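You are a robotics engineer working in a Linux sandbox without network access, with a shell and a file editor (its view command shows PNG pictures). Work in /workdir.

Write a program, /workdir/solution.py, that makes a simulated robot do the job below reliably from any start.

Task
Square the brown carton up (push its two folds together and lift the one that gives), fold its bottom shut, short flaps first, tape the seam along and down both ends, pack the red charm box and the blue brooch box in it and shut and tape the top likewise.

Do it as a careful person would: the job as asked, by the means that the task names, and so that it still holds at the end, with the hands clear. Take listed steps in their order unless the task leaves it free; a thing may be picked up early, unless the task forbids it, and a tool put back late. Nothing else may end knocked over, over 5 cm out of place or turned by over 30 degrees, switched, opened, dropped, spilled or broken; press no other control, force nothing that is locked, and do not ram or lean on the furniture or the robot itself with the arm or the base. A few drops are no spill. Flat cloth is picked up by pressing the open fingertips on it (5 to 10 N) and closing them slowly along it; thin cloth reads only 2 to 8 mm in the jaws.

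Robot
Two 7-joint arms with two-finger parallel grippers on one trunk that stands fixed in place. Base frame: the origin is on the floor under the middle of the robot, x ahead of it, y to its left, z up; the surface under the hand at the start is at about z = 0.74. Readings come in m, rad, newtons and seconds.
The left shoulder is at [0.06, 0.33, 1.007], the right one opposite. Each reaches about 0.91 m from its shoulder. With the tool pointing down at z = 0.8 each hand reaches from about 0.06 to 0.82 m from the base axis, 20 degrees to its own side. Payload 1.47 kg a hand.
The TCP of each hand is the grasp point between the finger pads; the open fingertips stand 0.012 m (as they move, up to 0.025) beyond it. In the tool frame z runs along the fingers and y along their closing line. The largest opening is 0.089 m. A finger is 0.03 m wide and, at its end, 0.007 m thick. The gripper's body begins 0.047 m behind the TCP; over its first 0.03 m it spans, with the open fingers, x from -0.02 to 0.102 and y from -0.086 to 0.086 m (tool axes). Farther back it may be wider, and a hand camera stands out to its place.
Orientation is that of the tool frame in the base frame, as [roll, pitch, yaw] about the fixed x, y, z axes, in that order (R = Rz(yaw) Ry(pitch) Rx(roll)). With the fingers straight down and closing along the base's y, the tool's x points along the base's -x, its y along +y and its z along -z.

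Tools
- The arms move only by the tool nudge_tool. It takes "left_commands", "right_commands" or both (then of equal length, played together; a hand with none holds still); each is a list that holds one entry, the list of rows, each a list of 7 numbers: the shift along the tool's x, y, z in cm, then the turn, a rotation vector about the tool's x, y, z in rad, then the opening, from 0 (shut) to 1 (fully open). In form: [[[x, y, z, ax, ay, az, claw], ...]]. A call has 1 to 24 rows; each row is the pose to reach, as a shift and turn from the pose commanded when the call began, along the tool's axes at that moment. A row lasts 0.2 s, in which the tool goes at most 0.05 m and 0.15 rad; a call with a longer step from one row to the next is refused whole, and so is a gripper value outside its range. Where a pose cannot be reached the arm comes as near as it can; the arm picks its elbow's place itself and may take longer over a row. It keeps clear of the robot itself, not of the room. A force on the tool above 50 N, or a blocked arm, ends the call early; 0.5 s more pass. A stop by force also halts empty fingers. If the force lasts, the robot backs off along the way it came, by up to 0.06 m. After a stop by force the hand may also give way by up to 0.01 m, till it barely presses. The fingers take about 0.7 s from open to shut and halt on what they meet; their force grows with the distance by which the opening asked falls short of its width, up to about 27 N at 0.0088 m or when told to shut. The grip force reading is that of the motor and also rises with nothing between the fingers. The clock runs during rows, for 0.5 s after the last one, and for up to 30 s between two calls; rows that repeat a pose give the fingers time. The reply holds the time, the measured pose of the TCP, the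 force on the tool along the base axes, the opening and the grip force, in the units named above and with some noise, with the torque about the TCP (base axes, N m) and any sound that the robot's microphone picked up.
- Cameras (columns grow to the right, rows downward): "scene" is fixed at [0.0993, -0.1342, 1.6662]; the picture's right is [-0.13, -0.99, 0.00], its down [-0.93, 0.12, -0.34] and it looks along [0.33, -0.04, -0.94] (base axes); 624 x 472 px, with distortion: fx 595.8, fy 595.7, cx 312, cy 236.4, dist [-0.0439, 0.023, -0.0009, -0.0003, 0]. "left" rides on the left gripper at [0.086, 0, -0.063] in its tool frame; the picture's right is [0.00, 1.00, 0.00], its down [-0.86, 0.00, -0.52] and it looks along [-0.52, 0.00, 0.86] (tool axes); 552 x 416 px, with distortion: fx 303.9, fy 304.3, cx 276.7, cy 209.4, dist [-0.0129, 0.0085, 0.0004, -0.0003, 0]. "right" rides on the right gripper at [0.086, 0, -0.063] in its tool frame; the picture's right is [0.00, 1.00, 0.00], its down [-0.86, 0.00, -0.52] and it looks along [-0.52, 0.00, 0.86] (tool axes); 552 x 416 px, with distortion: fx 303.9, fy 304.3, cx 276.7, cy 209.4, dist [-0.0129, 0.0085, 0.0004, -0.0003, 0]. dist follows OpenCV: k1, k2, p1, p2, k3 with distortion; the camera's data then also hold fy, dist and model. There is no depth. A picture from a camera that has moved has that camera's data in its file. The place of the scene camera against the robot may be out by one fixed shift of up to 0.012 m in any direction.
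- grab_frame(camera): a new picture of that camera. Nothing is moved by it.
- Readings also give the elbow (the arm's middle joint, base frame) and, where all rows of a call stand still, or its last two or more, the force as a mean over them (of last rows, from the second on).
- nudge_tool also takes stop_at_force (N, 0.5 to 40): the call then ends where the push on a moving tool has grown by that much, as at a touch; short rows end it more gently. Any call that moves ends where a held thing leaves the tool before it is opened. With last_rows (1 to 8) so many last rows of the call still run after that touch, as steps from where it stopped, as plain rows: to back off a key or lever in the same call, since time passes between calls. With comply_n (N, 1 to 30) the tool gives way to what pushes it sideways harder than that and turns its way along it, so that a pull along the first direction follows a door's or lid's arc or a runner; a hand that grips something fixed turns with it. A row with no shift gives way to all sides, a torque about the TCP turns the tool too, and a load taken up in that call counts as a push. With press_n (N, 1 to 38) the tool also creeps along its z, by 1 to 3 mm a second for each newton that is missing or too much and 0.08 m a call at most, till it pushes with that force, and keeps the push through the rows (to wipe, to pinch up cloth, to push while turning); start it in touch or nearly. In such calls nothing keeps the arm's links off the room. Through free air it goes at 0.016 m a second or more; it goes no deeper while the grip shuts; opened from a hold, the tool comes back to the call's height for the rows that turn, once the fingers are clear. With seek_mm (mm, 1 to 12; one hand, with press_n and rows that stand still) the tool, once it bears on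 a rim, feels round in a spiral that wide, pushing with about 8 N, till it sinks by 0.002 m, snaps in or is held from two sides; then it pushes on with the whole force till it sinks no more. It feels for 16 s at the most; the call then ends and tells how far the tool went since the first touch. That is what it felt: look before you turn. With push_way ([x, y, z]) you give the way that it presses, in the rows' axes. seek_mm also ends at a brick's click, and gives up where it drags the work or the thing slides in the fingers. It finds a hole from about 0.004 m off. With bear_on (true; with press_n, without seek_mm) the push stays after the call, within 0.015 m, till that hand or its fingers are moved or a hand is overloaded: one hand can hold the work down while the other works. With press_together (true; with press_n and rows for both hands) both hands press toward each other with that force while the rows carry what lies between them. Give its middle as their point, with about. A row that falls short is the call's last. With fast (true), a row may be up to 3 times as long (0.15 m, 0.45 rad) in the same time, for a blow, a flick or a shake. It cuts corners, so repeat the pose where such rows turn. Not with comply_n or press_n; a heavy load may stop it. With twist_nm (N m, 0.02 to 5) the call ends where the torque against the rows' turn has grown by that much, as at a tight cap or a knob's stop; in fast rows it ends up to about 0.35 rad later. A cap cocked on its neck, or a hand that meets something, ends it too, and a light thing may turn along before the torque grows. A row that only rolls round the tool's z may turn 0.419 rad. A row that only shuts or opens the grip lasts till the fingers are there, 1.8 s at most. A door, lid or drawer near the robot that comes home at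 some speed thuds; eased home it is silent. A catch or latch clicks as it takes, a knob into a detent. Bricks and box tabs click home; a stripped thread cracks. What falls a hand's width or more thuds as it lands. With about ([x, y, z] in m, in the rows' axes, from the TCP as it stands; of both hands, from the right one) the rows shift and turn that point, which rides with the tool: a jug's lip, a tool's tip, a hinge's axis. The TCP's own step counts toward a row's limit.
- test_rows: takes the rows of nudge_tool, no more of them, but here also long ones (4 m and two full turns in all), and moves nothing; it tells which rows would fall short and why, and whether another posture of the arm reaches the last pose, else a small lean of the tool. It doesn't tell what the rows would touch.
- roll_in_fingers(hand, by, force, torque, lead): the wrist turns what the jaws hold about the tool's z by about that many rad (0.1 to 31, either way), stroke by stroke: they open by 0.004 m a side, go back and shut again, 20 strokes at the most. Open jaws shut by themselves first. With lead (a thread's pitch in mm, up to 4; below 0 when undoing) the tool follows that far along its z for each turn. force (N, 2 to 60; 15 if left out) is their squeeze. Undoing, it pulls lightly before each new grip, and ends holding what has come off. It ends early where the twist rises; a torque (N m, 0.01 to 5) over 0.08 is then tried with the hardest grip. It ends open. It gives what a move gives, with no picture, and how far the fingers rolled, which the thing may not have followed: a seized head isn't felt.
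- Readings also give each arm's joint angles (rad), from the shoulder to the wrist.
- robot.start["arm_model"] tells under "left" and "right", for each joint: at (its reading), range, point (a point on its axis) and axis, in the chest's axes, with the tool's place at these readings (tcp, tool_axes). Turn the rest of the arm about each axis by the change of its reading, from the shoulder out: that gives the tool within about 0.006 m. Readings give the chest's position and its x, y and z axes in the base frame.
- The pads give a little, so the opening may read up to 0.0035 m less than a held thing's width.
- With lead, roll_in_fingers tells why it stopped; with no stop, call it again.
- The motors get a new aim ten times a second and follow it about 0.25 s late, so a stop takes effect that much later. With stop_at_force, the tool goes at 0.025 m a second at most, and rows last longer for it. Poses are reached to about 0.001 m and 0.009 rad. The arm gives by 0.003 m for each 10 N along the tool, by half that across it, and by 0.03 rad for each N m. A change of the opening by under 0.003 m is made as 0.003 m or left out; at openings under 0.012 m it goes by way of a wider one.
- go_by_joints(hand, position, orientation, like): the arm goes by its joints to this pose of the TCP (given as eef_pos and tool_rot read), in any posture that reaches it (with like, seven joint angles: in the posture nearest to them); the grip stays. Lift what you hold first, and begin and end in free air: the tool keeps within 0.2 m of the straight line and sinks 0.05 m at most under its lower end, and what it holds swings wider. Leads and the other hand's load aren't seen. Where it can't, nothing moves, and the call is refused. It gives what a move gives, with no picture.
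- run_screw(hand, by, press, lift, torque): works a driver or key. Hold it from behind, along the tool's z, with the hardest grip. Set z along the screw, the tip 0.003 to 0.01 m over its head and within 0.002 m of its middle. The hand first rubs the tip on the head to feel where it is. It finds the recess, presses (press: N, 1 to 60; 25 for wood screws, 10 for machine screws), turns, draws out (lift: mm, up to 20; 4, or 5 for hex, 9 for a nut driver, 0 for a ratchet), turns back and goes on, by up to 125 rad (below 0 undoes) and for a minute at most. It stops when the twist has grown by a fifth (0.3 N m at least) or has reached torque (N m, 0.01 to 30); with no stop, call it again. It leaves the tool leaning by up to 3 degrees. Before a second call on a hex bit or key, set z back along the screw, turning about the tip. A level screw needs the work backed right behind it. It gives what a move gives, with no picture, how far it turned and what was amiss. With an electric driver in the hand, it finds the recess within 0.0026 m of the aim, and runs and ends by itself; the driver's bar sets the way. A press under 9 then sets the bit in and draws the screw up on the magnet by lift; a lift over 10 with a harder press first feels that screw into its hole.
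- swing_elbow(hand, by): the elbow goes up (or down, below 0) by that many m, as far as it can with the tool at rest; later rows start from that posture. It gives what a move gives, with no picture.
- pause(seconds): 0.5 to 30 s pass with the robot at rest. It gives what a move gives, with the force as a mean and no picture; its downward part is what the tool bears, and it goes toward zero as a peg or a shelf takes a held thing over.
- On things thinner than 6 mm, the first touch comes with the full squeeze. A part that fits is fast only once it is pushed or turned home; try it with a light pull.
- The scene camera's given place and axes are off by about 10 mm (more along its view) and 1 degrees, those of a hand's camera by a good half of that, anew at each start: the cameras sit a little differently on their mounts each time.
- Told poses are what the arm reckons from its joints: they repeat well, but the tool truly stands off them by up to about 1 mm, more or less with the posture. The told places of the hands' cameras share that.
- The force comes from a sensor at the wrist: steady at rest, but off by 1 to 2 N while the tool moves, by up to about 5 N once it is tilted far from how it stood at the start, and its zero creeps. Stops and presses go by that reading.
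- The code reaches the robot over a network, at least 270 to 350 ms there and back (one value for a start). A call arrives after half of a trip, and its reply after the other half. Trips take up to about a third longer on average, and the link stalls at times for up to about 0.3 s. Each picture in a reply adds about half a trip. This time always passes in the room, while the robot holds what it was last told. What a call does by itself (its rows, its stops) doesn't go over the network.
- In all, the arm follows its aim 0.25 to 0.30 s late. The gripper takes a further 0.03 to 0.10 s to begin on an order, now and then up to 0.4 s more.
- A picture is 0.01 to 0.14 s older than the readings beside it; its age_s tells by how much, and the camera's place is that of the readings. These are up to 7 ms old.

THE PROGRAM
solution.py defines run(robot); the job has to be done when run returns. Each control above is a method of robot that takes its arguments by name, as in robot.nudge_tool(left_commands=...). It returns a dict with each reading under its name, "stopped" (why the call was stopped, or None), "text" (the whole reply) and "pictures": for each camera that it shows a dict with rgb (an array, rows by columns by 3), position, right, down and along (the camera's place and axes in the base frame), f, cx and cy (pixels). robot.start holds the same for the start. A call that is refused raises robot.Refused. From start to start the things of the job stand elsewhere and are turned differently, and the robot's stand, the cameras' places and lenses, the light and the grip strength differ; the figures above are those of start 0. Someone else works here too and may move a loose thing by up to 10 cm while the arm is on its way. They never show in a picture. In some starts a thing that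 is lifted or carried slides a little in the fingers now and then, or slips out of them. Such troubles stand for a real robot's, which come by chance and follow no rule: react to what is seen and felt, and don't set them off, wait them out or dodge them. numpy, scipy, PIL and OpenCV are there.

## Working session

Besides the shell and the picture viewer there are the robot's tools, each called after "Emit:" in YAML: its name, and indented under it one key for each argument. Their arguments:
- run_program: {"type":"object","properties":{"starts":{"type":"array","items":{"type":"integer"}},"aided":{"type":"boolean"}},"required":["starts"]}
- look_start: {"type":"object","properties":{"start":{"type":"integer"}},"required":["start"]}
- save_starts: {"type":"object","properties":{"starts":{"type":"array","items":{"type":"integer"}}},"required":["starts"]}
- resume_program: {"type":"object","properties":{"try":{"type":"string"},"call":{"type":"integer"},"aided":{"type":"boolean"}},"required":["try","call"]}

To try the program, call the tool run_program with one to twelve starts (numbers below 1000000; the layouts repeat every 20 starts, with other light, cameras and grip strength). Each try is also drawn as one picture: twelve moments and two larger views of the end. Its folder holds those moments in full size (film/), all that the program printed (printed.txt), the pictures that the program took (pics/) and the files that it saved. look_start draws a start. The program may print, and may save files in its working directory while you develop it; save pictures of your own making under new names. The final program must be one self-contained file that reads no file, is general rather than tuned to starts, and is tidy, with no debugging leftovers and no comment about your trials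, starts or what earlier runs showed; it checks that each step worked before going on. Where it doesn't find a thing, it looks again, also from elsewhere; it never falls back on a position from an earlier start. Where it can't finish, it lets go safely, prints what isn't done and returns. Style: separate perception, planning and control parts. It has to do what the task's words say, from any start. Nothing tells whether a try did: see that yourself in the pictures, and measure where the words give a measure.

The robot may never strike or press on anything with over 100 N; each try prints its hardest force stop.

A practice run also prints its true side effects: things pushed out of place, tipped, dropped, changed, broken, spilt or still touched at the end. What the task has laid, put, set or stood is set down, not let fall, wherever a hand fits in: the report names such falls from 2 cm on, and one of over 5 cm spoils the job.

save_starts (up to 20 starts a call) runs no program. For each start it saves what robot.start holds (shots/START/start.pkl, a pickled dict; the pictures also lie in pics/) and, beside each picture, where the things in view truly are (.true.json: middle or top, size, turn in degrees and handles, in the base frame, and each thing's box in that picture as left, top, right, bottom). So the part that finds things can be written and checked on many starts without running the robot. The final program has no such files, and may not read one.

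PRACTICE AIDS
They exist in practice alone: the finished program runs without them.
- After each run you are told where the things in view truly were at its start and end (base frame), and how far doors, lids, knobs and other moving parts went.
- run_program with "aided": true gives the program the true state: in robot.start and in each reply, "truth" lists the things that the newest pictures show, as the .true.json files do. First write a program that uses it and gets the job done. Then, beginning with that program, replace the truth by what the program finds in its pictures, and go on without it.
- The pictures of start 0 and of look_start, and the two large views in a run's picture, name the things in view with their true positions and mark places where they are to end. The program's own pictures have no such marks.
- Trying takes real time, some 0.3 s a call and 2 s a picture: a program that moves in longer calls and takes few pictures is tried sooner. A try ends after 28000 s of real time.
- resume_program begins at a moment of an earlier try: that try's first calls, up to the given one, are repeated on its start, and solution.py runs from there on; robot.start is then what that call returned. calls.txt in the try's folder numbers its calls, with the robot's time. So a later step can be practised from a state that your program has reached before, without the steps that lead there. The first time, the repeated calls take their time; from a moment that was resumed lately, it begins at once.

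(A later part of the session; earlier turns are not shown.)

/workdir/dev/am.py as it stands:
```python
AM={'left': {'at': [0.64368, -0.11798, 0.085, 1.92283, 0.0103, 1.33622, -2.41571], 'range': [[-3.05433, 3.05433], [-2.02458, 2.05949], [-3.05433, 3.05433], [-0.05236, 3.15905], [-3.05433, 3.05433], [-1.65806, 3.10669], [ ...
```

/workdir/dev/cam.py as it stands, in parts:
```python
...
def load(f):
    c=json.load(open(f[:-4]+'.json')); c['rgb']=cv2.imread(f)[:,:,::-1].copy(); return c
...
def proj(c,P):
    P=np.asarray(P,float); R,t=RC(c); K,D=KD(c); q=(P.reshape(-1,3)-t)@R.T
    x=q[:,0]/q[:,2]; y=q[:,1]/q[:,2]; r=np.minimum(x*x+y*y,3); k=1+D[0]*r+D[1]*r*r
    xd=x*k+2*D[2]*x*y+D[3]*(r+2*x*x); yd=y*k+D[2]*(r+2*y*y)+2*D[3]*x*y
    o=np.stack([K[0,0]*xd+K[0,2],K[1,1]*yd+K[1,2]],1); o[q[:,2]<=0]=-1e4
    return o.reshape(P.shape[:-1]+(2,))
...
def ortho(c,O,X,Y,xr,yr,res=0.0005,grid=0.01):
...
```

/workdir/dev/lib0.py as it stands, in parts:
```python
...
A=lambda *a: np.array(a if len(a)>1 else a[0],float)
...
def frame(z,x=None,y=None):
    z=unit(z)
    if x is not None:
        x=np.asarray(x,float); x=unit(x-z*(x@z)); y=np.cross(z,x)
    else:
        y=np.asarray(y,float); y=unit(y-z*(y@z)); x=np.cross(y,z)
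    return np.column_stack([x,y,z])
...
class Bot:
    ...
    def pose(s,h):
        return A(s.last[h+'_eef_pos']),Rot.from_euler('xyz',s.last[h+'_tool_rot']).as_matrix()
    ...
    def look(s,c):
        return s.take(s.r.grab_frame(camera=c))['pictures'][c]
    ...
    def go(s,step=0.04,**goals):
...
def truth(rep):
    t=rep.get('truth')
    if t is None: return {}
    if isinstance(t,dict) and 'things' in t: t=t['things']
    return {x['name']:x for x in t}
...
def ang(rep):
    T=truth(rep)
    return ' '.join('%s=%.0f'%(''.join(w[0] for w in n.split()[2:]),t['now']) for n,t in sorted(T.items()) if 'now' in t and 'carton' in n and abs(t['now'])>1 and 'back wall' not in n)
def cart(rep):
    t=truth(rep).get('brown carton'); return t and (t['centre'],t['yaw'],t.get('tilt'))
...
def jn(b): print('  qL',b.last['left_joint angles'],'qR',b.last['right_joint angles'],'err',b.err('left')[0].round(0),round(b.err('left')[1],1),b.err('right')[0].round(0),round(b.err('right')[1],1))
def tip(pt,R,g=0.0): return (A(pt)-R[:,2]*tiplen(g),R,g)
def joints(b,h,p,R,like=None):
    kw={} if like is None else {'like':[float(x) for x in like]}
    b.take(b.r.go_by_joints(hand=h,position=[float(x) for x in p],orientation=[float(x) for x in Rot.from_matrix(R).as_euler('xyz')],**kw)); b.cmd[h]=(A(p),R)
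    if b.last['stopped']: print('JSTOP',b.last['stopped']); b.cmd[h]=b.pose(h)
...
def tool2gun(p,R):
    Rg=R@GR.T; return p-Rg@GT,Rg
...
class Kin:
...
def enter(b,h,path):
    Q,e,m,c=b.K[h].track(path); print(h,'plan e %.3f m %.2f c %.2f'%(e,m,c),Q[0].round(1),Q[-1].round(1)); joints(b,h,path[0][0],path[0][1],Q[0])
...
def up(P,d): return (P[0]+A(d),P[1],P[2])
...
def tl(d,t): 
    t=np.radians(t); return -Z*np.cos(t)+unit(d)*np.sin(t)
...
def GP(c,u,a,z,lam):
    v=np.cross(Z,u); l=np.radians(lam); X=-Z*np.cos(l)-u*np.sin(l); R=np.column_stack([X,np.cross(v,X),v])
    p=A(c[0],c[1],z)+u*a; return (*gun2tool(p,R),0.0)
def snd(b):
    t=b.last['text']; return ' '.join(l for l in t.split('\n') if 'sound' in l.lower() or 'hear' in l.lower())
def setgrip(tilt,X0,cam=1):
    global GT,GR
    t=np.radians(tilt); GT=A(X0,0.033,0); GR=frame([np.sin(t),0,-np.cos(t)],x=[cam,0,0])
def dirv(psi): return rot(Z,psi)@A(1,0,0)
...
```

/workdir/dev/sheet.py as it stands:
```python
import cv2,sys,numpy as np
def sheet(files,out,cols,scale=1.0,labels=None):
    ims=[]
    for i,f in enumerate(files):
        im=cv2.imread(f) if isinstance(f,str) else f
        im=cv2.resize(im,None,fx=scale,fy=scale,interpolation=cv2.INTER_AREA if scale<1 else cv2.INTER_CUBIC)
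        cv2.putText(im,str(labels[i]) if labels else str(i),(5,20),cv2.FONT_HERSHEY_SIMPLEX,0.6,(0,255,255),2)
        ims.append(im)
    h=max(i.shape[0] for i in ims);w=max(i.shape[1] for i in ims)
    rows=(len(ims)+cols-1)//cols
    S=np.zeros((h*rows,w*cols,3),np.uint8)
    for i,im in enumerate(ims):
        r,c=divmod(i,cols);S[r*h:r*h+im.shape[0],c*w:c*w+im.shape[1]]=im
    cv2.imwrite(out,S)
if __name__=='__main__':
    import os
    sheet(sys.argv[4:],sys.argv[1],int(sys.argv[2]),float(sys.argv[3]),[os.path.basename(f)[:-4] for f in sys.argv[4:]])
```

View /workdir/view/a.png

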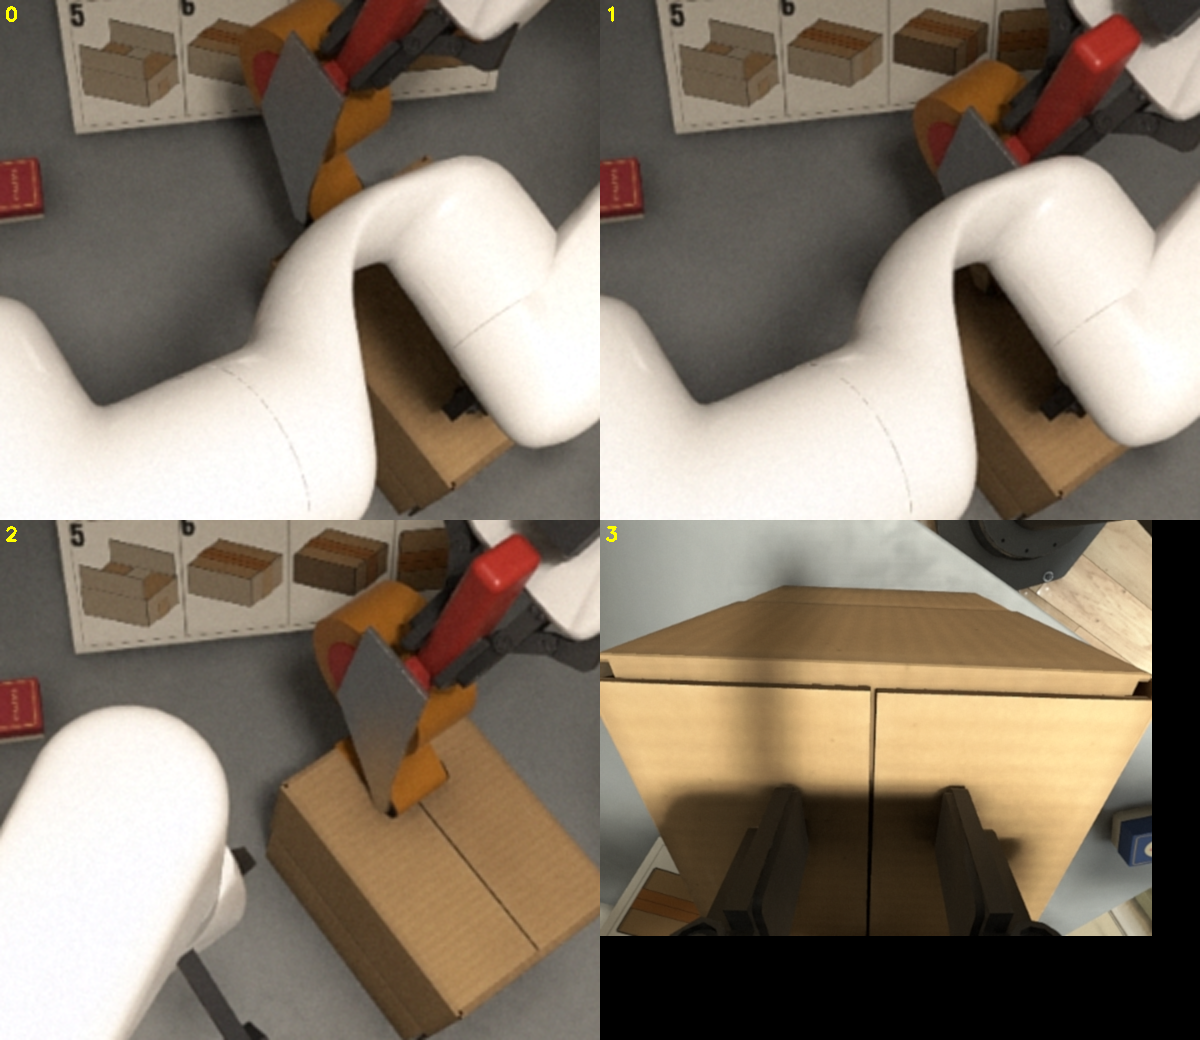

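```bash
cd /workdir && tail -1 runs/023_start6/calls.txt
cat > dev/e22.py <<'EOF'
def run(robot):
    b=Bot(robot); b.K={h:Kin(AM[h]) for h in AM}; b.grip={'left':0.52,'right':0.}
    setgrip(45,-0.205); top=0.9204
    b.cmd['right']=GP(A(0.424,-0.151,0.8665),dirv(-147),-0.04,top+0.007,5)[:2]
    c=A(0.415,-0.159,0.8665); u=dirv(-148); v=np.cross(Z,u)
    F0=A(-0.2,-0.8,-2.9)
    def rep(tag):
        p,R=tool2gun(*b.pose('right')); F=A(b.last['right_wrist_force'])-F0
        print(tag,'u %.1f z %.1f'%((p-c)@u*1000,(p[2]-top)*1000),'F u%.1f v%.1f z%.1f'%(F@u,F@v,F[2]),'op',b.last['right_opening'],'FL',b.last['left_wrist_force'],ang(b.last)[:14],cart(b.last)[0],snd(b))
    for a,l in((0.0,15),(0.04,30),(0.085,45)):
        b.go(step=0.008,right=GP(c,u,a,top+0.007,l)); rep('top')
    b.look('scene')
    RL=frame(tl(v+0.001*u,0.01),x=-u); H=lambda z,g,u0=-0.07: tip(A(c[0],c[1],z)+u*u0,RL,g)
    enter(b,'left',[up(H(top+0.08,1),-u*0.04),H(top,1)]); b.look('left')
    b.go(left=H(top+0.02,1)); b.go(step=0.005,left=H(top-0.005,1)); rep('hold')
    for a,z in((0.105,0.007),(0.112,0.005),(0.116,-0.002),(0.115,-0.015),(0.115,-0.035),(0.115,-0.055)):
        b.go(step=0.006,right=GP(c,u,a,top+z,45)); rep('down')
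    b.look('scene'); jn(b)
    for l in(38,30,22,14,6):
        b.go(step=0.006,right=GP(c,u,0.115+max(0,0.025*np.cos(np.radians(l))-0.011*np.sin(np.radians(l))-0.012),top-0.055,l)); rep('tilt%d'%l)
    for a in(0.135,0.15,0.18):
        b.go(step=0.005,right=GP(c,u,a,top-0.055,6)); rep('away')
    b.look('scene'); jn(b)
EOF
cat dev/lib0.py dev/am.py dev/e22.py > solution.py
```

```text
124 203.2 s grab_frame
```

Emit:
resume_program:
  try: "023_start6"
  call: 124
  aided: true

```text
start 6: the program ran to its end; ended at 247 s after 24 calls; force stops 1, the hardest at 50 N; side effects: carton back bottom is still touched; carton front bottom is still touched; tape gun is still touched; picture: runs/024_start6/film.png
truly, at the start (base frame, m): brown carton middle [0.494, -0.018, 0.742], turned -98.0 degrees; red charm box middle [0.604, 0.224, 0.755], turned 6.0 degrees; brown carton inside top [0.45, -0.012, 0.818], turned -98.0 degrees; blue brooch box middle [0.35, 0.183, 0.757], turned -128.0 degrees; brown carton back wall middle [0.474, -0.167, 0.751], turned to 178.0 degrees (shut 90.0, open 0.0); brown carton back bottom flap middle [0.386, -0.155, 0.751], turned to 0.0 degrees (shut 90.0, open 0.0); brown carton back top flap middle [0.562, -0.178, 0.751], turned to 0.0 degrees (shut 90.0, open 0.0); brown carton front bottom flap middle [0.406, -0.006, 0.742], turned to 0.0 degrees (shut 90.0, open 0.0); brown carton left wall middle [0.498, 0.012, 0.748], turned to 2.0 degrees (shut 90.0, open 0.0); brown carton left bottom flap middle [0.414, 0.023, 0.748], turned to 0.0 degrees (shut 90.0, open 0.0); brown carton front top flap middle [0.582, -0.03, 0.742], turned to 0.0 degrees (shut 90.0, open 0.0); red tape gun middle [0.499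, -0.37, 0.769], turned 9.0 degrees; brown carton left top flap middle [0.582, 0.0, 0.748], turned to 0.0 degrees (shut 90.0, open 0.0); carton leaflet middle [0.784, -0.069, 0.873], turned -86.0 degrees
truly, at the end (base frame, m): brown carton middle [0.404, -0.078, 0.866], turned -147.0 degrees; red charm box middle [0.604, 0.224, 0.755], turned 6.0 degrees; brown carton inside top [0.446, -0.142, 0.911], turned -147.0 degrees; blue brooch box middle [0.35, 0.183, 0.757], turned -128.0 degrees; brown carton left bottom flap middle [0.503, -0.104, 0.913], turned to 89.7 degrees (shut 90.0, open 0.0); brown carton front bottom flap middle [0.425, -0.11, 0.917], turned to 89.7 degrees (shut 90.0, open 0.0); brown carton back bottom flap middle [0.467, -0.175, 0.917], turned to 89.6 degrees (shut 90.0, open 0.0); red tape gun middle [0.289, -0.235, 1.025], turned 45.0 degrees; brown carton left wall middle [0.535, -0.084, 0.866], turned to 89.7 degrees (shut 90.0, open 0.0); brown carton back wall middle [0.488, -0.207, 0.866], turned to 90.3 degrees (shut 90.0, open 0.0); brown carton right bottom flap middle [0.389, -0.18, 0.913], turned to 89.7 degrees (shut 90.0, open 0.0); brown carton right wall middle [0.357, -0.201, 0.866], turned to 89.7 degrees (shut 90.0, open 0.0); brown carton left top flap middle [0.535, -0.084, 0.782], turned to 0.0 degrees (shut 90.0, open 0.0); brown carton front top flap middle [0.404, -0.078, 0.778], turned to -0.3 degrees (shut 90.0, open 0.0); brown carton right top flap middle [0.357, -0.201, 0.782], turned to -0.0 degrees (shut 90.0, open 0.0); carton leaflet middle [0.784, -0.069, 0.873], turned -86.0 degrees
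truly, parts that move: brown carton back wall turns from 90 (shut) to 0 (open) degrees: 178 at the start, 90.1 to 178 on the way, 90.3 at the end; brown carton back bottom flap turns from 90 (shut) to 0 (open) degrees: 0 at the start, 0 to 90.3 on the way, 89.6 at the end; brown carton back top flap turns from 90 (shut) to 0 (open) degrees: 0 at the start, 0 to 0 on the way, 0 at the end; brown carton front bottom flap turns from 90 (shut) to 0 (open) degrees: 0 at the start, 0 to 90.3 on the way, 89.7 at the end; brown carton left wall turns from 90 (shut) to 0 (open) degrees: 2 at the start, 2 to 89.9 on the way, 89.7 at the end; brown carton left bottom flap turns from 90 (shut) to 0 (open) degrees: 0 at the start, 0 to 90 on the way, 89.7 at the end; brown carton front top flap turns from 90 (shut) to 0 (open) degrees: 0 at the start, -0.9 to 1 on the way, -0.3 at the end; brown carton left top flap turns from 90 (shut) to 0 (open) degrees: 0 at the start, 0 to 0 on the way, 0 at the end
top u 2.3 z 11.9 F u-0.7 v-0.6 z7.7 op 0.022 FL [0.6, -0.1, 0.1] bbf=90 fbf=90  [0.374, -0.095, 0.866] heard: rip, rip
top u 41.0 z 11.8 F u-0.1 v0.9 z6.4 op 0.022 FL [0.1, 0.0, 0.0] bbf=90 fbf=90  [0.374, -0.095, 0.866] heard: rip
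top u 86.1 z 10.8 F u-0.5 v1.3 z2.7 op 0.022 FL [0.4, -0.3, 0.0] bbf=90 fbf=90  [0.374, -0.095, 0.866] heard: rip
left plan e 0.000 m 1.23 c 0.61 [ 0.8  0.5  0.   1.2 -0.   1.4  1.3] [ 0.8  0.5  0.   1.4 -0.   1.2  1.4]
hold u 86.2 z 10.8 F u0.0 v1.5 z2.6 op 0.022 FL [-0.4, 0.8, 6.1] bbf=90 fbf=90  [0.375, -0.095, 0.866] 
down u 107.9 z 10.2 F u0.6 v1.5 z1.5 op 0.022 FL [-0.5, 0.8, 6.4] bbf=90 fbf=90  [0.375, -0.095, 0.866] 
down u 116.0 z 6.6 F u0.2 v1.2 z-0.9 op 0.022 FL [-0.1, 0.7, 6.4] bbf=90 fbf=90  [0.375, -0.095, 0.866] 
down u 120.2 z 0.0 F u0.3 v1.2 z-1.2 op 0.022 FL [-0.4, 0.4, 6.6] bbf=90 fbf=90  [0.375, -0.095, 0.866] 
down u 118.9 z -6.6 F u7.6 v0.3 z10.7 op 0.022 FL [1.3, 0.7, 5.9] bbf=90 fbf=90  [0.376, -0.095, 0.866] heard: rip
down u 114.5 z -15.8 F u15.1 v0.9 z23.7 op 0.0239 FL [2.6, 1.8, 5.7] bbf=90 fbf=90  [0.387, -0.09, 0.866] 
down u 114.6 z -34.8 F u17.2 v1.9 z23.9 op 0.03 FL [3.2, 2.0, 6.0] bbf=90 fbf=90  [0.398, -0.083, 0.866] 
  qL [0.84, 0.52, -0.023, 1.436, 0.014, 1.182, 1.374] qR [-0.271, -1.021, -0.562, 2.756, 0.499, 1.81, 0.195] err [3. 1. 4.] 0.2 [-2. -7. 16.] 2.1
tilt38 u 112.0 z -33.2 F u15.1 v2.1 z27.0 op 0.0312 FL [2.6, 2.1, 6.1] bbf=90 fbf=90  [0.403, -0.078, 0.866] 
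tilt30 u 113.0 z -33.9 F u13.2 v1.9 z29.7 op 0.0319 FL [2.2, 2.3, 6.1] bbf=90 fbf=90  [0.403, -0.078, 0.866] 
tilt22 u 114.4 z -30.7 F u13.6 v0.7 z39.6 op 0.0319 FL [2.7, 1.8, 6.1] bbf=90 fbf=90  [0.403, -0.079, 0.866] 
STOP stopped in row 5 (right hand): the force on the tool passed its limit at 50 N (the readings are from after the
tilt14 u 112.5 z -28.2 F u-0.7 v0.1 z-0.7 op 0.022 FL [0.4, 0.1, 0.8] bbf=90 fbf=90  [0.404, -0.078, 0.866] 
tilt6 u 126.0 z -54.3 F u0.0 v0.0 z-0.2 op 0.022 FL [0.2, -0.1, 3.2] bbf=90 fbf=90  [0.404, -0.078, 0.866] 
away u 134.7 z -53.7 F u0.1 v-0.1 z-0.1 op 0.022 FL [0.1, 0.2, 2.8] bbf=90 fbf=90  [0.404, -0.078, 0.866] 
away u 149.1 z -53.4 F u0.0 v0.0 z-0.2 op 0.022 FL [0.2, 0.1, 3.2] bbf=90 fbf=90  [0.404, -0.078, 0.866] 
away u 179.7 z -54.1 F u0.1 v0.1 z-0.2 op 0.022 FL [0.0, 0.4, 3.5] bbf=90 fbf=90  [0.404, -0.078, 0.866] heard: snap
  qL [0.841, 0.52, -0.023, 1.435, 0.012, 1.183, 1.375] qR [-0.124, -0.606, -0.141, 2.388, 0.539, 1.852, 0.768] err [3. 1. 5.] 0.2 [-1. -2.  1.] 0.6
```

```bash
cd /workdir && python3 - <<'EOF'
import cv2,glob,sys
sys.path.insert(0,'dev'); from sheet import sheet
fs=sorted(glob.glob('runs/024_start6/pics/*.png')); print(fs)
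ims=[]
for f in fs[-4:]:
    im=cv2.imread(f)
    if 'scene' in f: im=cv2.resize(im[190:440,260:560],None,fx=2,fy=2,interpolation=cv2.INTER_CUBIC)
    ims.append(im)
sheet(ims,'view/a.png',2)
EOF
```

```text
['runs/024_start6/pics/164_scene.png', 'runs/024_start6/pics/168_scene.png', 'runs/024_start6/pics/170_left.png', 'runs/024_start6/pics/180_scene.png', 'runs/024_start6/pics/190_scene.png']
```

View /workdir/view/a.png

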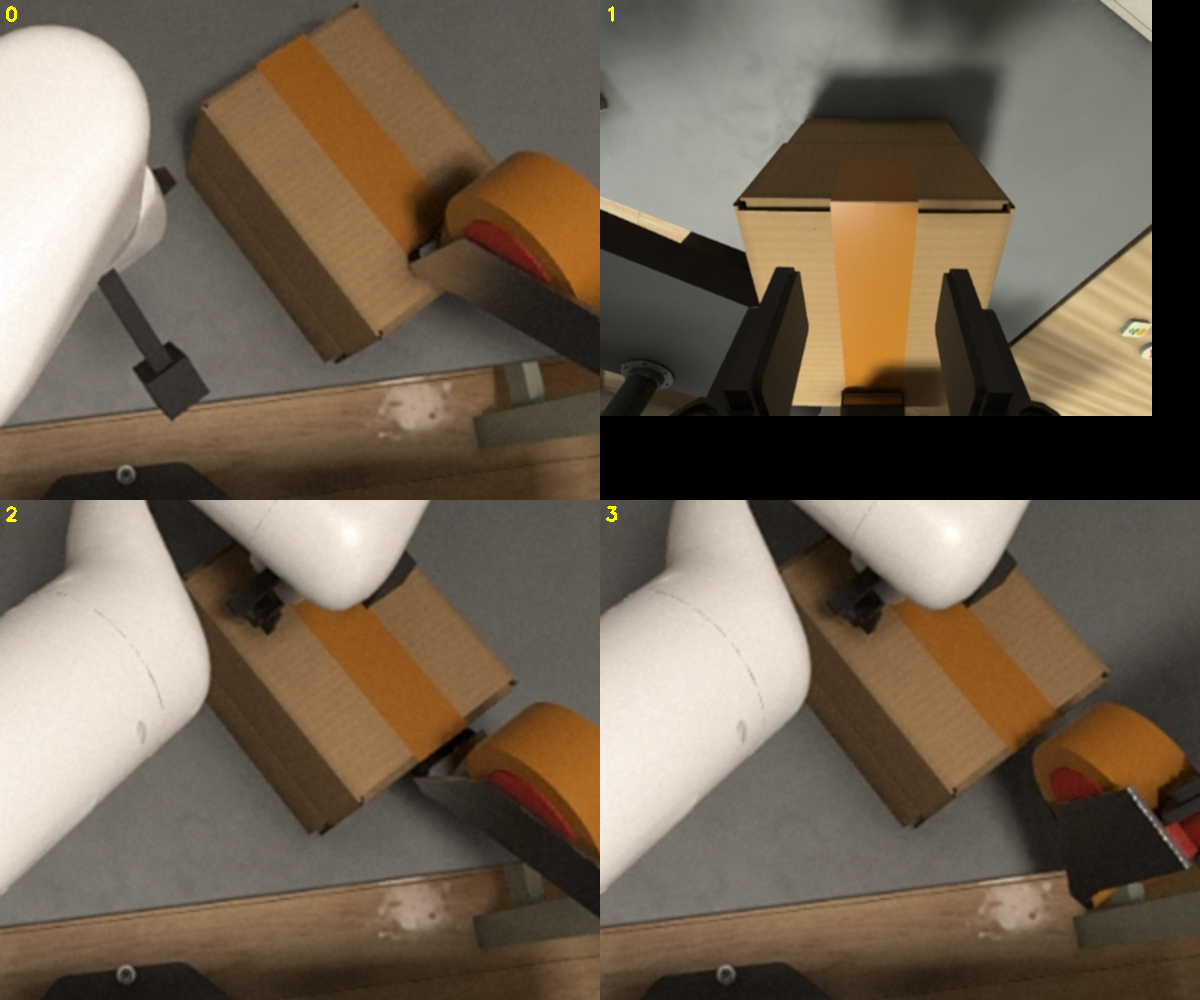

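```bash
cd /workdir && ls runs/002_start0/pics/*.png runs/003_start0/pics/*.png | tr '\n' ' ' && python3 dev/sheet.py view/a.png 4 0.6 $(ls runs/003_start0/pics/*right.png | tail -5) runs/005_start6/pics/021_left.png runs/005_start6/pics/036_left.png runs/006_start6/pics/032_left.png
```

```text
runs/002_start0/pics/000_left.png runs/002_start0/pics/000_right.png runs/002_start0/pics/000_scene.png runs/002_start0/pics/002_right.png runs/002_start0/pics/003_scene.png runs/002_start0/pics/005_right.png runs/002_start0/pics/007_right.png runs/002_start0/pics/010_right.png runs/002_start0/pics/012_right.png runs/002_start0/pics/015_right.png runs/002_start0/pics/019_right.png runs/003_start0/pics/000_left.png runs/003_start0/pics/000_right.png runs/003_start0/pics/000_scene.png runs/003_start0/pics/004_right.png runs/003_start0/pics/009_right.png runs/003_start0/pics/014_right.png runs/003_start0/pics/019_right.png runs/003_start0/pics/024_right.png runs/003_start0/pics/028_right.png runs/003_start0/pics/033_right.png runs/003_start0/pics/038_right.png runs/003_start0/pics/044_right.png runs/003_start0/pics/048_right.png runs/003_start0/pics/050_right.png runs/003_start0/pics/053_right.png runs/003_start0/pics/055_right.png runs/003_start0/pics/058_right.png 
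```

View /workdir/view/a.png

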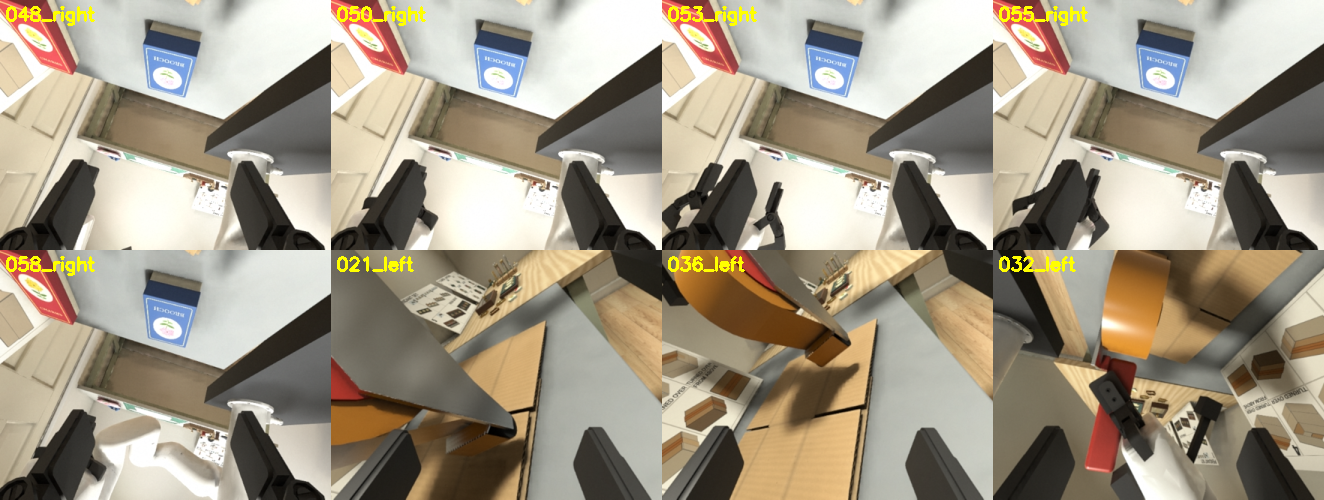

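```bash
cd /workdir && cat > /tmp/t4.py <<'EOF'
import sys,glob; sys.path.insert(0,'dev')
from cam import *; from sheet import sheet
import json
T={t['name']:t for f in glob.glob('shots/0/pics/*.true.json') for t in (lambda d:d['things'] if isinstance(d,dict) else d)(json.load(open(f)))}
g=T['red tape gun']; a=np.radians(g['yaw']); X=np.array([np.cos(a),np.sin(a),0]); Y=np.array([-np.sin(a),np.cos(a),0]); O=np.array(g['handles'][0])+0.235*X-0.033*Y
ims=[]
for f in sorted(glob.glob('runs/002_start0/pics/*right.png')):
    c=load(f); p=proj(c,O); d=np.linalg.norm(O-c['position']); print(f,p,d,np.round(np.array(c['position'])-O,3))
    if 0<p[0]<552 and 0<p[1]<416 and d<0.4: ims.append(ortho(c,O+[0,0,0.026],X,Y,(-0.06,0.04),(-0.035,0.065),res=0.0002))
ims.append(cv2.resize(cv2.imread('runs/005_start6/pics/036_left.png')[60:230,180:350],(500,500),interpolation=cv2.INTER_CUBIC))
ims.append(cv2.resize(cv2.imread('runs/005_start6/pics/021_left.png')[200:370,160:330],(500,500),interpolation=cv2.INTER_CUBIC))
sheet(ims,'view/a.png',3)
EOF
python3 /tmp/t4.py
```

```text
runs/002_start0/pics/000_right.png [164.2583509 200.6197632] 0.343171879249989 [-0.158  0.119  0.28 ]
runs/002_start0/pics/002_right.png [225.63328676 261.8809251 ] 0.300512570289229 [-0.194  0.049  0.224]
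runs/002_start0/pics/005_right.png [214.03817936 394.49003312] 0.2787059032957319 [-0.148  0.049  0.231]
runs/002_start0/pics/007_right.png [203.45521752 328.03613282] 0.22101054810584192 [-0.078  0.049  0.201]
runs/002_start0/pics/010_right.png [110.96438808 458.16881583] 0.25402043953238596 [-0.148  0.099  0.181]
runs/002_start0/pics/012_right.png [245.85473895 334.45616829] 0.32387601810816685 [-0.148  0.239  0.161]
runs/002_start0/pics/015_right.png [222.14632088 408.58595653] 0.24106232418356002 [-0.148 -0.102  0.16 ]
runs/002_start0/pics/019_right.png [-143.74473828   35.89573932] 0.4946604277291067 [-0.148  0.379  0.282]
```

View /workdir/view/a.png

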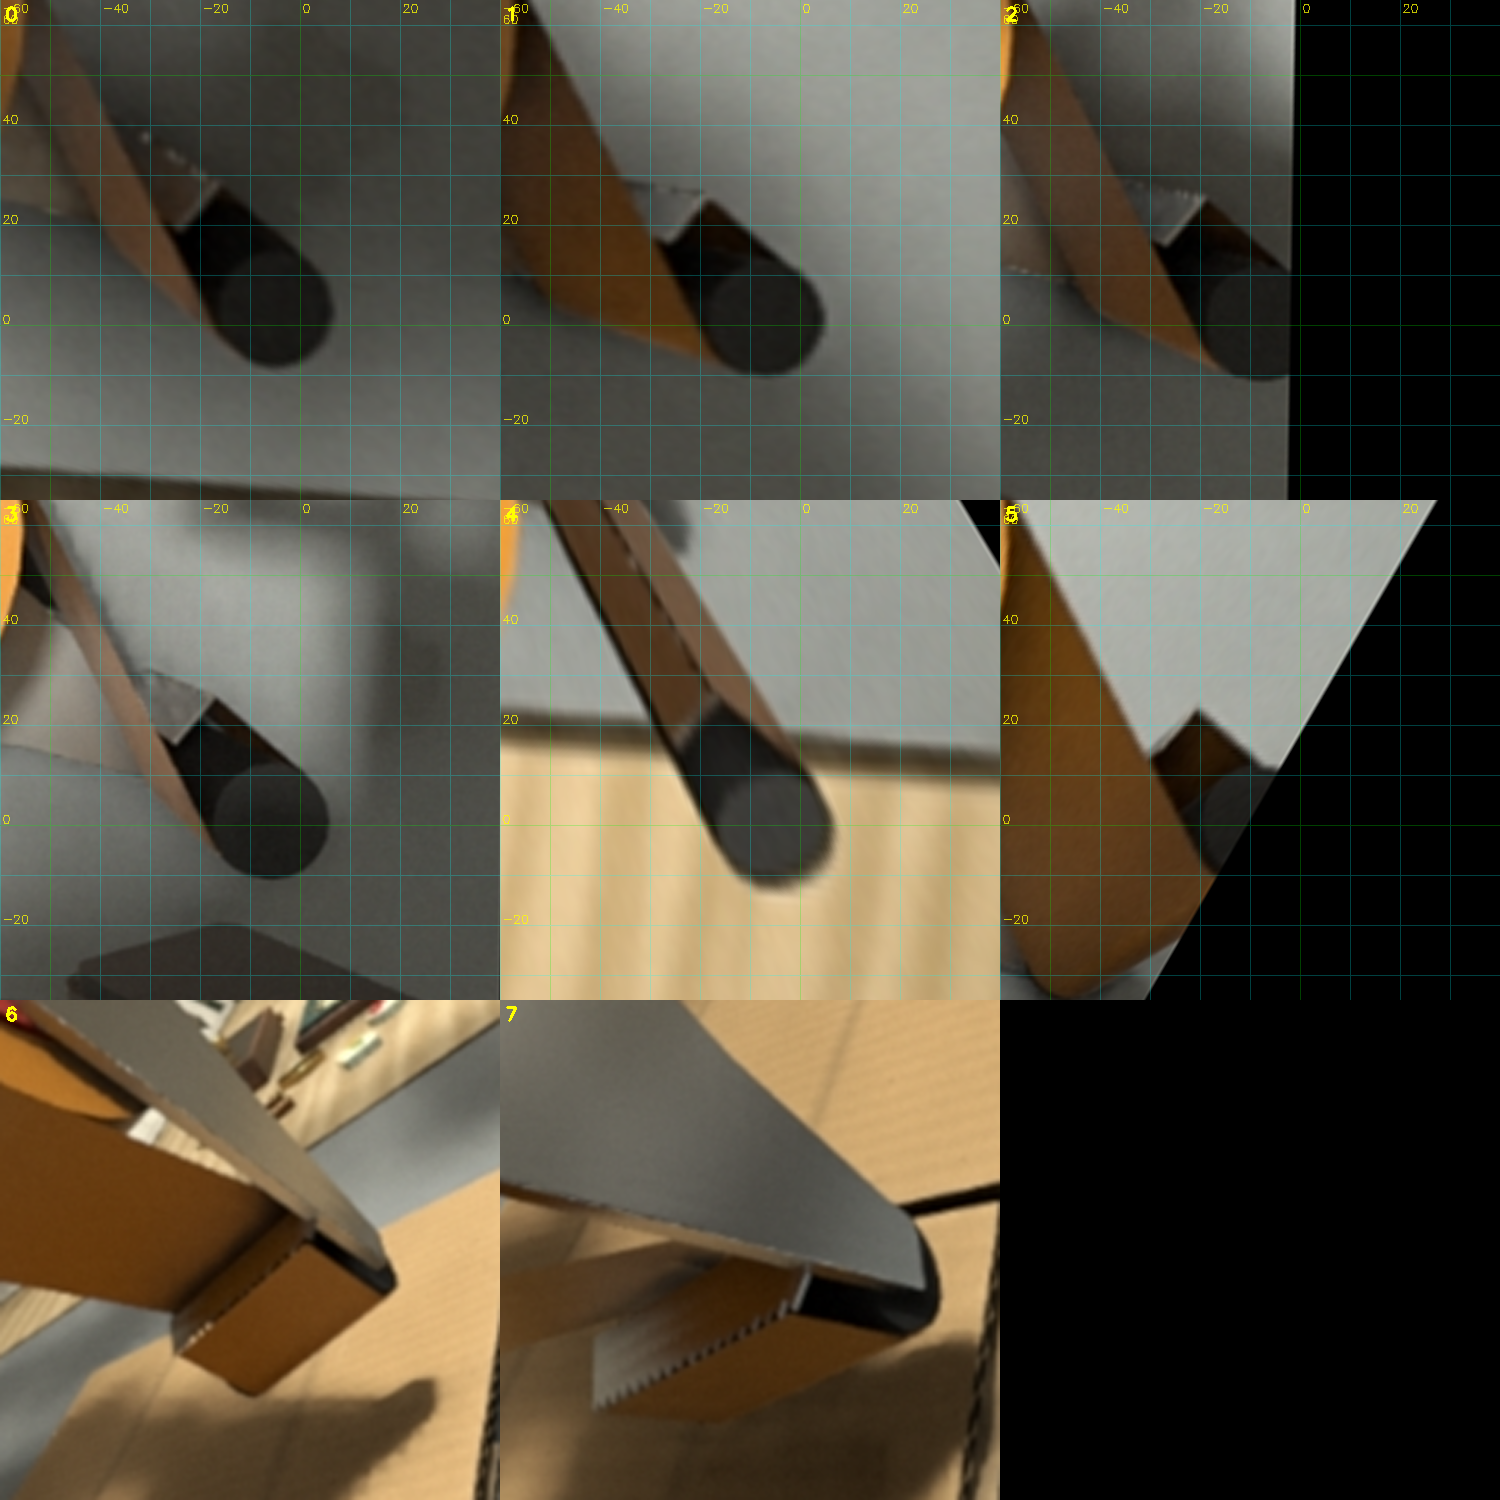

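```bash
cd /workdir && sed -n 125,136p runs/024_start6/calls.txt | tr '\n' ';'
cat > dev/e23.py <<'EOF'
def run(robot):
    b=Bot(robot); b.K={h:Kin(AM[h]) for h in AM}; b.grip={'left':1.0,'right':0.}
    setgrip(45,-0.205); top=0.9204
    c=A(0.4155,-0.159,0.8665); u=dirv(-148); v=np.cross(Z,u)
    F0=A(-0.2,-0.8,-2.9)
    def rep(tag):
        p,R=tool2gun(*b.pose('right')); F=A(b.last['right_wrist_force'])-F0; M=A(b.last['right_moment'])
        print(tag,'u %.1f z %.1f'%((p-c)@u*1000,(p[2]-top)*1000),'F u%.1f v%.1f z%.1f'%(F@u,F@v,F[2]),'Mv %.2f'%(M@v),'op',b.last['right_opening'],'FL',b.last['left_wrist_force'],cart(b.last)[0],snd(b))
    b.go(left=up(b.cmd['left']+(1.0,),-Z*0.004))
    joints(b,'right',*GP(c,u,0.10,top+0.011,45)[:2],b.last['right_joint angles']); rep('sync')
    for a,z in((0.112,0.008),(0.121,0.002),(0.124,-0.006),(0.124,-0.014),(0.121,-0.014),(0.118,-0.014),(0.116,-0.014),(0.116,-0.018),(0.116,-0.022),(0.116,-0.026),(0.116,-0.03),(0.116,-0.035),(0.116,-0.04),(0.116,-0.05)):
        b.go(step=0.006,right=GP(c,u,a,top+z,45)); rep('%d,%d'%(a*1000,z*1000))
        if np.linalg.norm(A(b.last['right_wrist_force'])-F0)>12: break
    b.look('scene')
    p,R=tool2gun(*b.pose('right')); print(truth(b.last).get('red tape gun'),'expect',p+R@A(-0.1415,0.0505,0),p+R@A(-0.235,0.033,0))
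EOF
cat dev/lib0.py dev/am.py dev/e23.py > solution.py
```

```text
125 206.6 s nudge_tool;126 209.9 s nudge_tool;127 213.5 s nudge_tool;128 213.8 s grab_frame;129 218.5 s go_by_joints;130 218.8 s grab_frame;131 220.3 s nudge_tool;132 222.3 s nudge_tool;133 224.0 s nudge_tool;134 225.2 s nudge_tool;135 226.6 s nudge_tool;136 228.0 s nudge_tool;
```

Emit:
resume_program:
  try: "024_start6"
  call: 132
  aided: true

```text
start 6: the program ran to its end; ended at 242 s after 17 calls; force stops 0; side effects: carton back bottom is still touched; carton front bottom is still touched; tape gun is still touched; picture: runs/025_start6/film.png
truly, at the start (base frame, m): brown carton middle [0.494, -0.018, 0.742], turned -98.0 degrees; red charm box middle [0.604, 0.224, 0.755], turned 6.0 degrees; brown carton inside top [0.45, -0.012, 0.818], turned -98.0 degrees; blue brooch box middle [0.35, 0.183, 0.757], turned -128.0 degrees; brown carton back wall middle [0.474, -0.167, 0.751], turned to 178.0 degrees (shut 90.0, open 0.0); brown carton back bottom flap middle [0.386, -0.155, 0.751], turned to 0.0 degrees (shut 90.0, open 0.0); brown carton back top flap middle [0.562, -0.178, 0.751], turned to 0.0 degrees (shut 90.0, open 0.0); brown carton front bottom flap middle [0.406, -0.006, 0.742], turned to 0.0 degrees (shut 90.0, open 0.0); brown carton left wall middle [0.498, 0.012, 0.748], turned to 2.0 degrees (shut 90.0, open 0.0); brown carton left bottom flap middle [0.414, 0.023, 0.748], turned to 0.0 degrees (shut 90.0, open 0.0); brown carton front top flap middle [0.582, -0.03, 0.742], turned to 0.0 degrees (shut 90.0, open 0.0); red tape gun middle [0.499, -0.37, 0.769], turned 9.0 degrees; brown carton left top flap middle [0.582, 0.0, 0.748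], turned to 0.0 degrees (shut 90.0, open 0.0); carton leaflet middle [0.784, -0.069, 0.873], turned -86.0 degrees
truly, at the end (base frame, m): brown carton middle [0.375, -0.096, 0.866], turned -148.0 degrees; red charm box middle [0.604, 0.224, 0.755], turned 6.0 degrees; brown carton inside top [0.416, -0.16, 0.911], turned -148.0 degrees; blue brooch box middle [0.35, 0.183, 0.757], turned -128.0 degrees; brown carton left bottom flap middle [0.474, -0.124, 0.913], turned to 89.7 degrees (shut 90.0, open 0.0); brown carton left wall middle [0.506, -0.103, 0.866], turned to 89.7 degrees (shut 90.0, open 0.0); brown carton front bottom flap middle [0.396, -0.128, 0.917], turned to 89.7 degrees (shut 90.0, open 0.0); brown carton back bottom flap middle [0.437, -0.193, 0.917], turned to 89.6 degrees (shut 90.0, open 0.0); red tape gun middle [0.262, -0.256, 1.004], turned 32.0 degrees; brown carton back wall middle [0.457, -0.225, 0.866], turned to 90.3 degrees (shut 90.0, open 0.0); brown carton right bottom flap middle [0.358, -0.197, 0.913], turned to 89.7 degrees (shut 90.0, open 0.0); brown carton front top flap middle [0.375, -0.095, 0.778], turned to -0.6 degrees (shut 90.0, open 0.0); brown carton right wall middle [0.326, -0.218, 0.866], turned to 89.7 degrees (shut 90.0, open 0.0); brown carton right top flap middle [0.326, -0.218, 0.782], turned to -0.0 degrees (shut 90.0, open 0.0); carton leaflet middle [0.784, -0.069, 0.873], turned -86.0 degrees
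truly, parts that move: brown carton back wall turns from 90 (shut) to 0 (open) degrees: 178 at the start, 90.3 to 178 on the way, 90.3 at the end; brown carton back bottom flap turns from 90 (shut) to 0 (open) degrees: 0 at the start, 0 to 89.6 on the way, 89.6 at the end; brown carton back top flap turns from 90 (shut) to 0 (open) degrees: 0 at the start, 0 to 0 on the way, 0 at the end; brown carton front bottom flap turns from 90 (shut) to 0 (open) degrees: 0 at the start, 0 to 89.7 on the way, 89.7 at the end; brown carton left wall turns from 90 (shut) to 0 (open) degrees: 2 at the start, 2 to 89.7 on the way, 89.7 at the end; brown carton left bottom flap turns from 90 (shut) to 0 (open) degrees: 0 at the start, 0 to 89.7 on the way, 89.7 at the end; brown carton front top flap turns from 90 (shut) to 0 (open) degrees: 0 at the start, -0.6 to 0.1 on the way, -0.6 at the end; brown carton left top flap turns from 90 (shut) to 0 (open) degrees: 0 at the start, 0 to 0 on the way, 0 at the end
sync u 100.1 z 10.9 F u0.1 v1.3 z1.8 Mv 0.10 op 0.022 FL [0.3, 0.4, 10.2] [0.375, -0.095, 0.866] 
112,8 u 114.3 z 5.0 F u0.4 v1.4 z-0.3 Mv -0.31 op 0.022 FL [-0.2, 0.5, 10.9] [0.375, -0.095, 0.866] heard: rip
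121,2 u 121.8 z -0.1 F u0.3 v1.4 z-0.8 Mv -0.31 op 0.022 FL [-0.2, 0.6, 10.9] [0.375, -0.095, 0.866] 
124,-6 u 124.7 z -6.5 F u0.2 v1.4 z-1.0 Mv -0.31 op 0.022 FL [-0.3, 0.4, 11.3] [0.375, -0.095, 0.866] 
124,-14 u 124.3 z -14.3 F u0.2 v1.4 z-1.1 Mv -0.30 op 0.022 FL [-0.4, 0.7, 10.7] [0.375, -0.095, 0.866] 
121,-14 u 122.7 z -14.7 F u1.5 v1.2 z-0.8 Mv -0.42 op 0.022 FL [0.0, 0.3, 10.5] [0.375, -0.095, 0.866] 
118,-14 u 121.7 z -15.5 F u3.3 v1.2 z-0.4 Mv -0.75 op 0.022 FL [-0.3, 0.4, 10.5] [0.375, -0.095, 0.866] 
116,-14 u 120.6 z -16.4 F u4.1 v1.3 z0.0 Mv -0.88 op 0.0224 FL [0.5, 0.5, 10.3] [0.375, -0.095, 0.867] heard: rip
116,-18 u 120.3 z -19.8 F u4.8 v1.3 z0.4 Mv -0.91 op 0.0224 FL [0.1, 0.4, 10.6] [0.375, -0.096, 0.866] heard: rip
116,-22 u 120.4 z -23.4 F u4.7 v1.4 z0.2 Mv -0.91 op 0.0224 FL [0.3, 0.5, 10.5] [0.375, -0.096, 0.866] 
116,-26 u 120.4 z -27.9 F u4.1 v1.2 z0.1 Mv -0.87 op 0.0224 FL [0.3, 0.4, 10.3] [0.375, -0.096, 0.866] 
116,-30 u 119.8 z -31.4 F u4.9 v1.3 z0.6 Mv -0.89 op 0.0224 FL [0.6, 0.3, 10.4] [0.375, -0.096, 0.866] 
116,-35 u 120.0 z -36.7 F u4.6 v1.3 z0.0 Mv -0.90 op 0.0224 FL [0.5, 0.6, 10.5] [0.375, -0.096, 0.866] 
116,-40 u 119.9 z -41.7 F u4.7 v1.3 z0.5 Mv -0.89 op 0.0224 FL [0.3, 0.7, 10.6] [0.375, -0.096, 0.866] heard: rip
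116,-50 u 119.7 z -50.7 F u4.8 v0.9 z0.6 Mv -0.91 op 0.0224 FL [0.6, 0.2, 10.2] [0.375, -0.096, 0.866] 
{'name': 'red tape gun', 'centre': [0.262, -0.256, 1.004], 'size': [0.307, 0.125, 0.058], 'yaw': 32.0, 'tilt': 90, 'foot_top_z': [0.849, 1.159], 'handles': [[0.197, -0.296, 1.061]]} expect [ 0.2617 -0.256   1.0065] [ 0.1959 -0.2972  1.0614]
```

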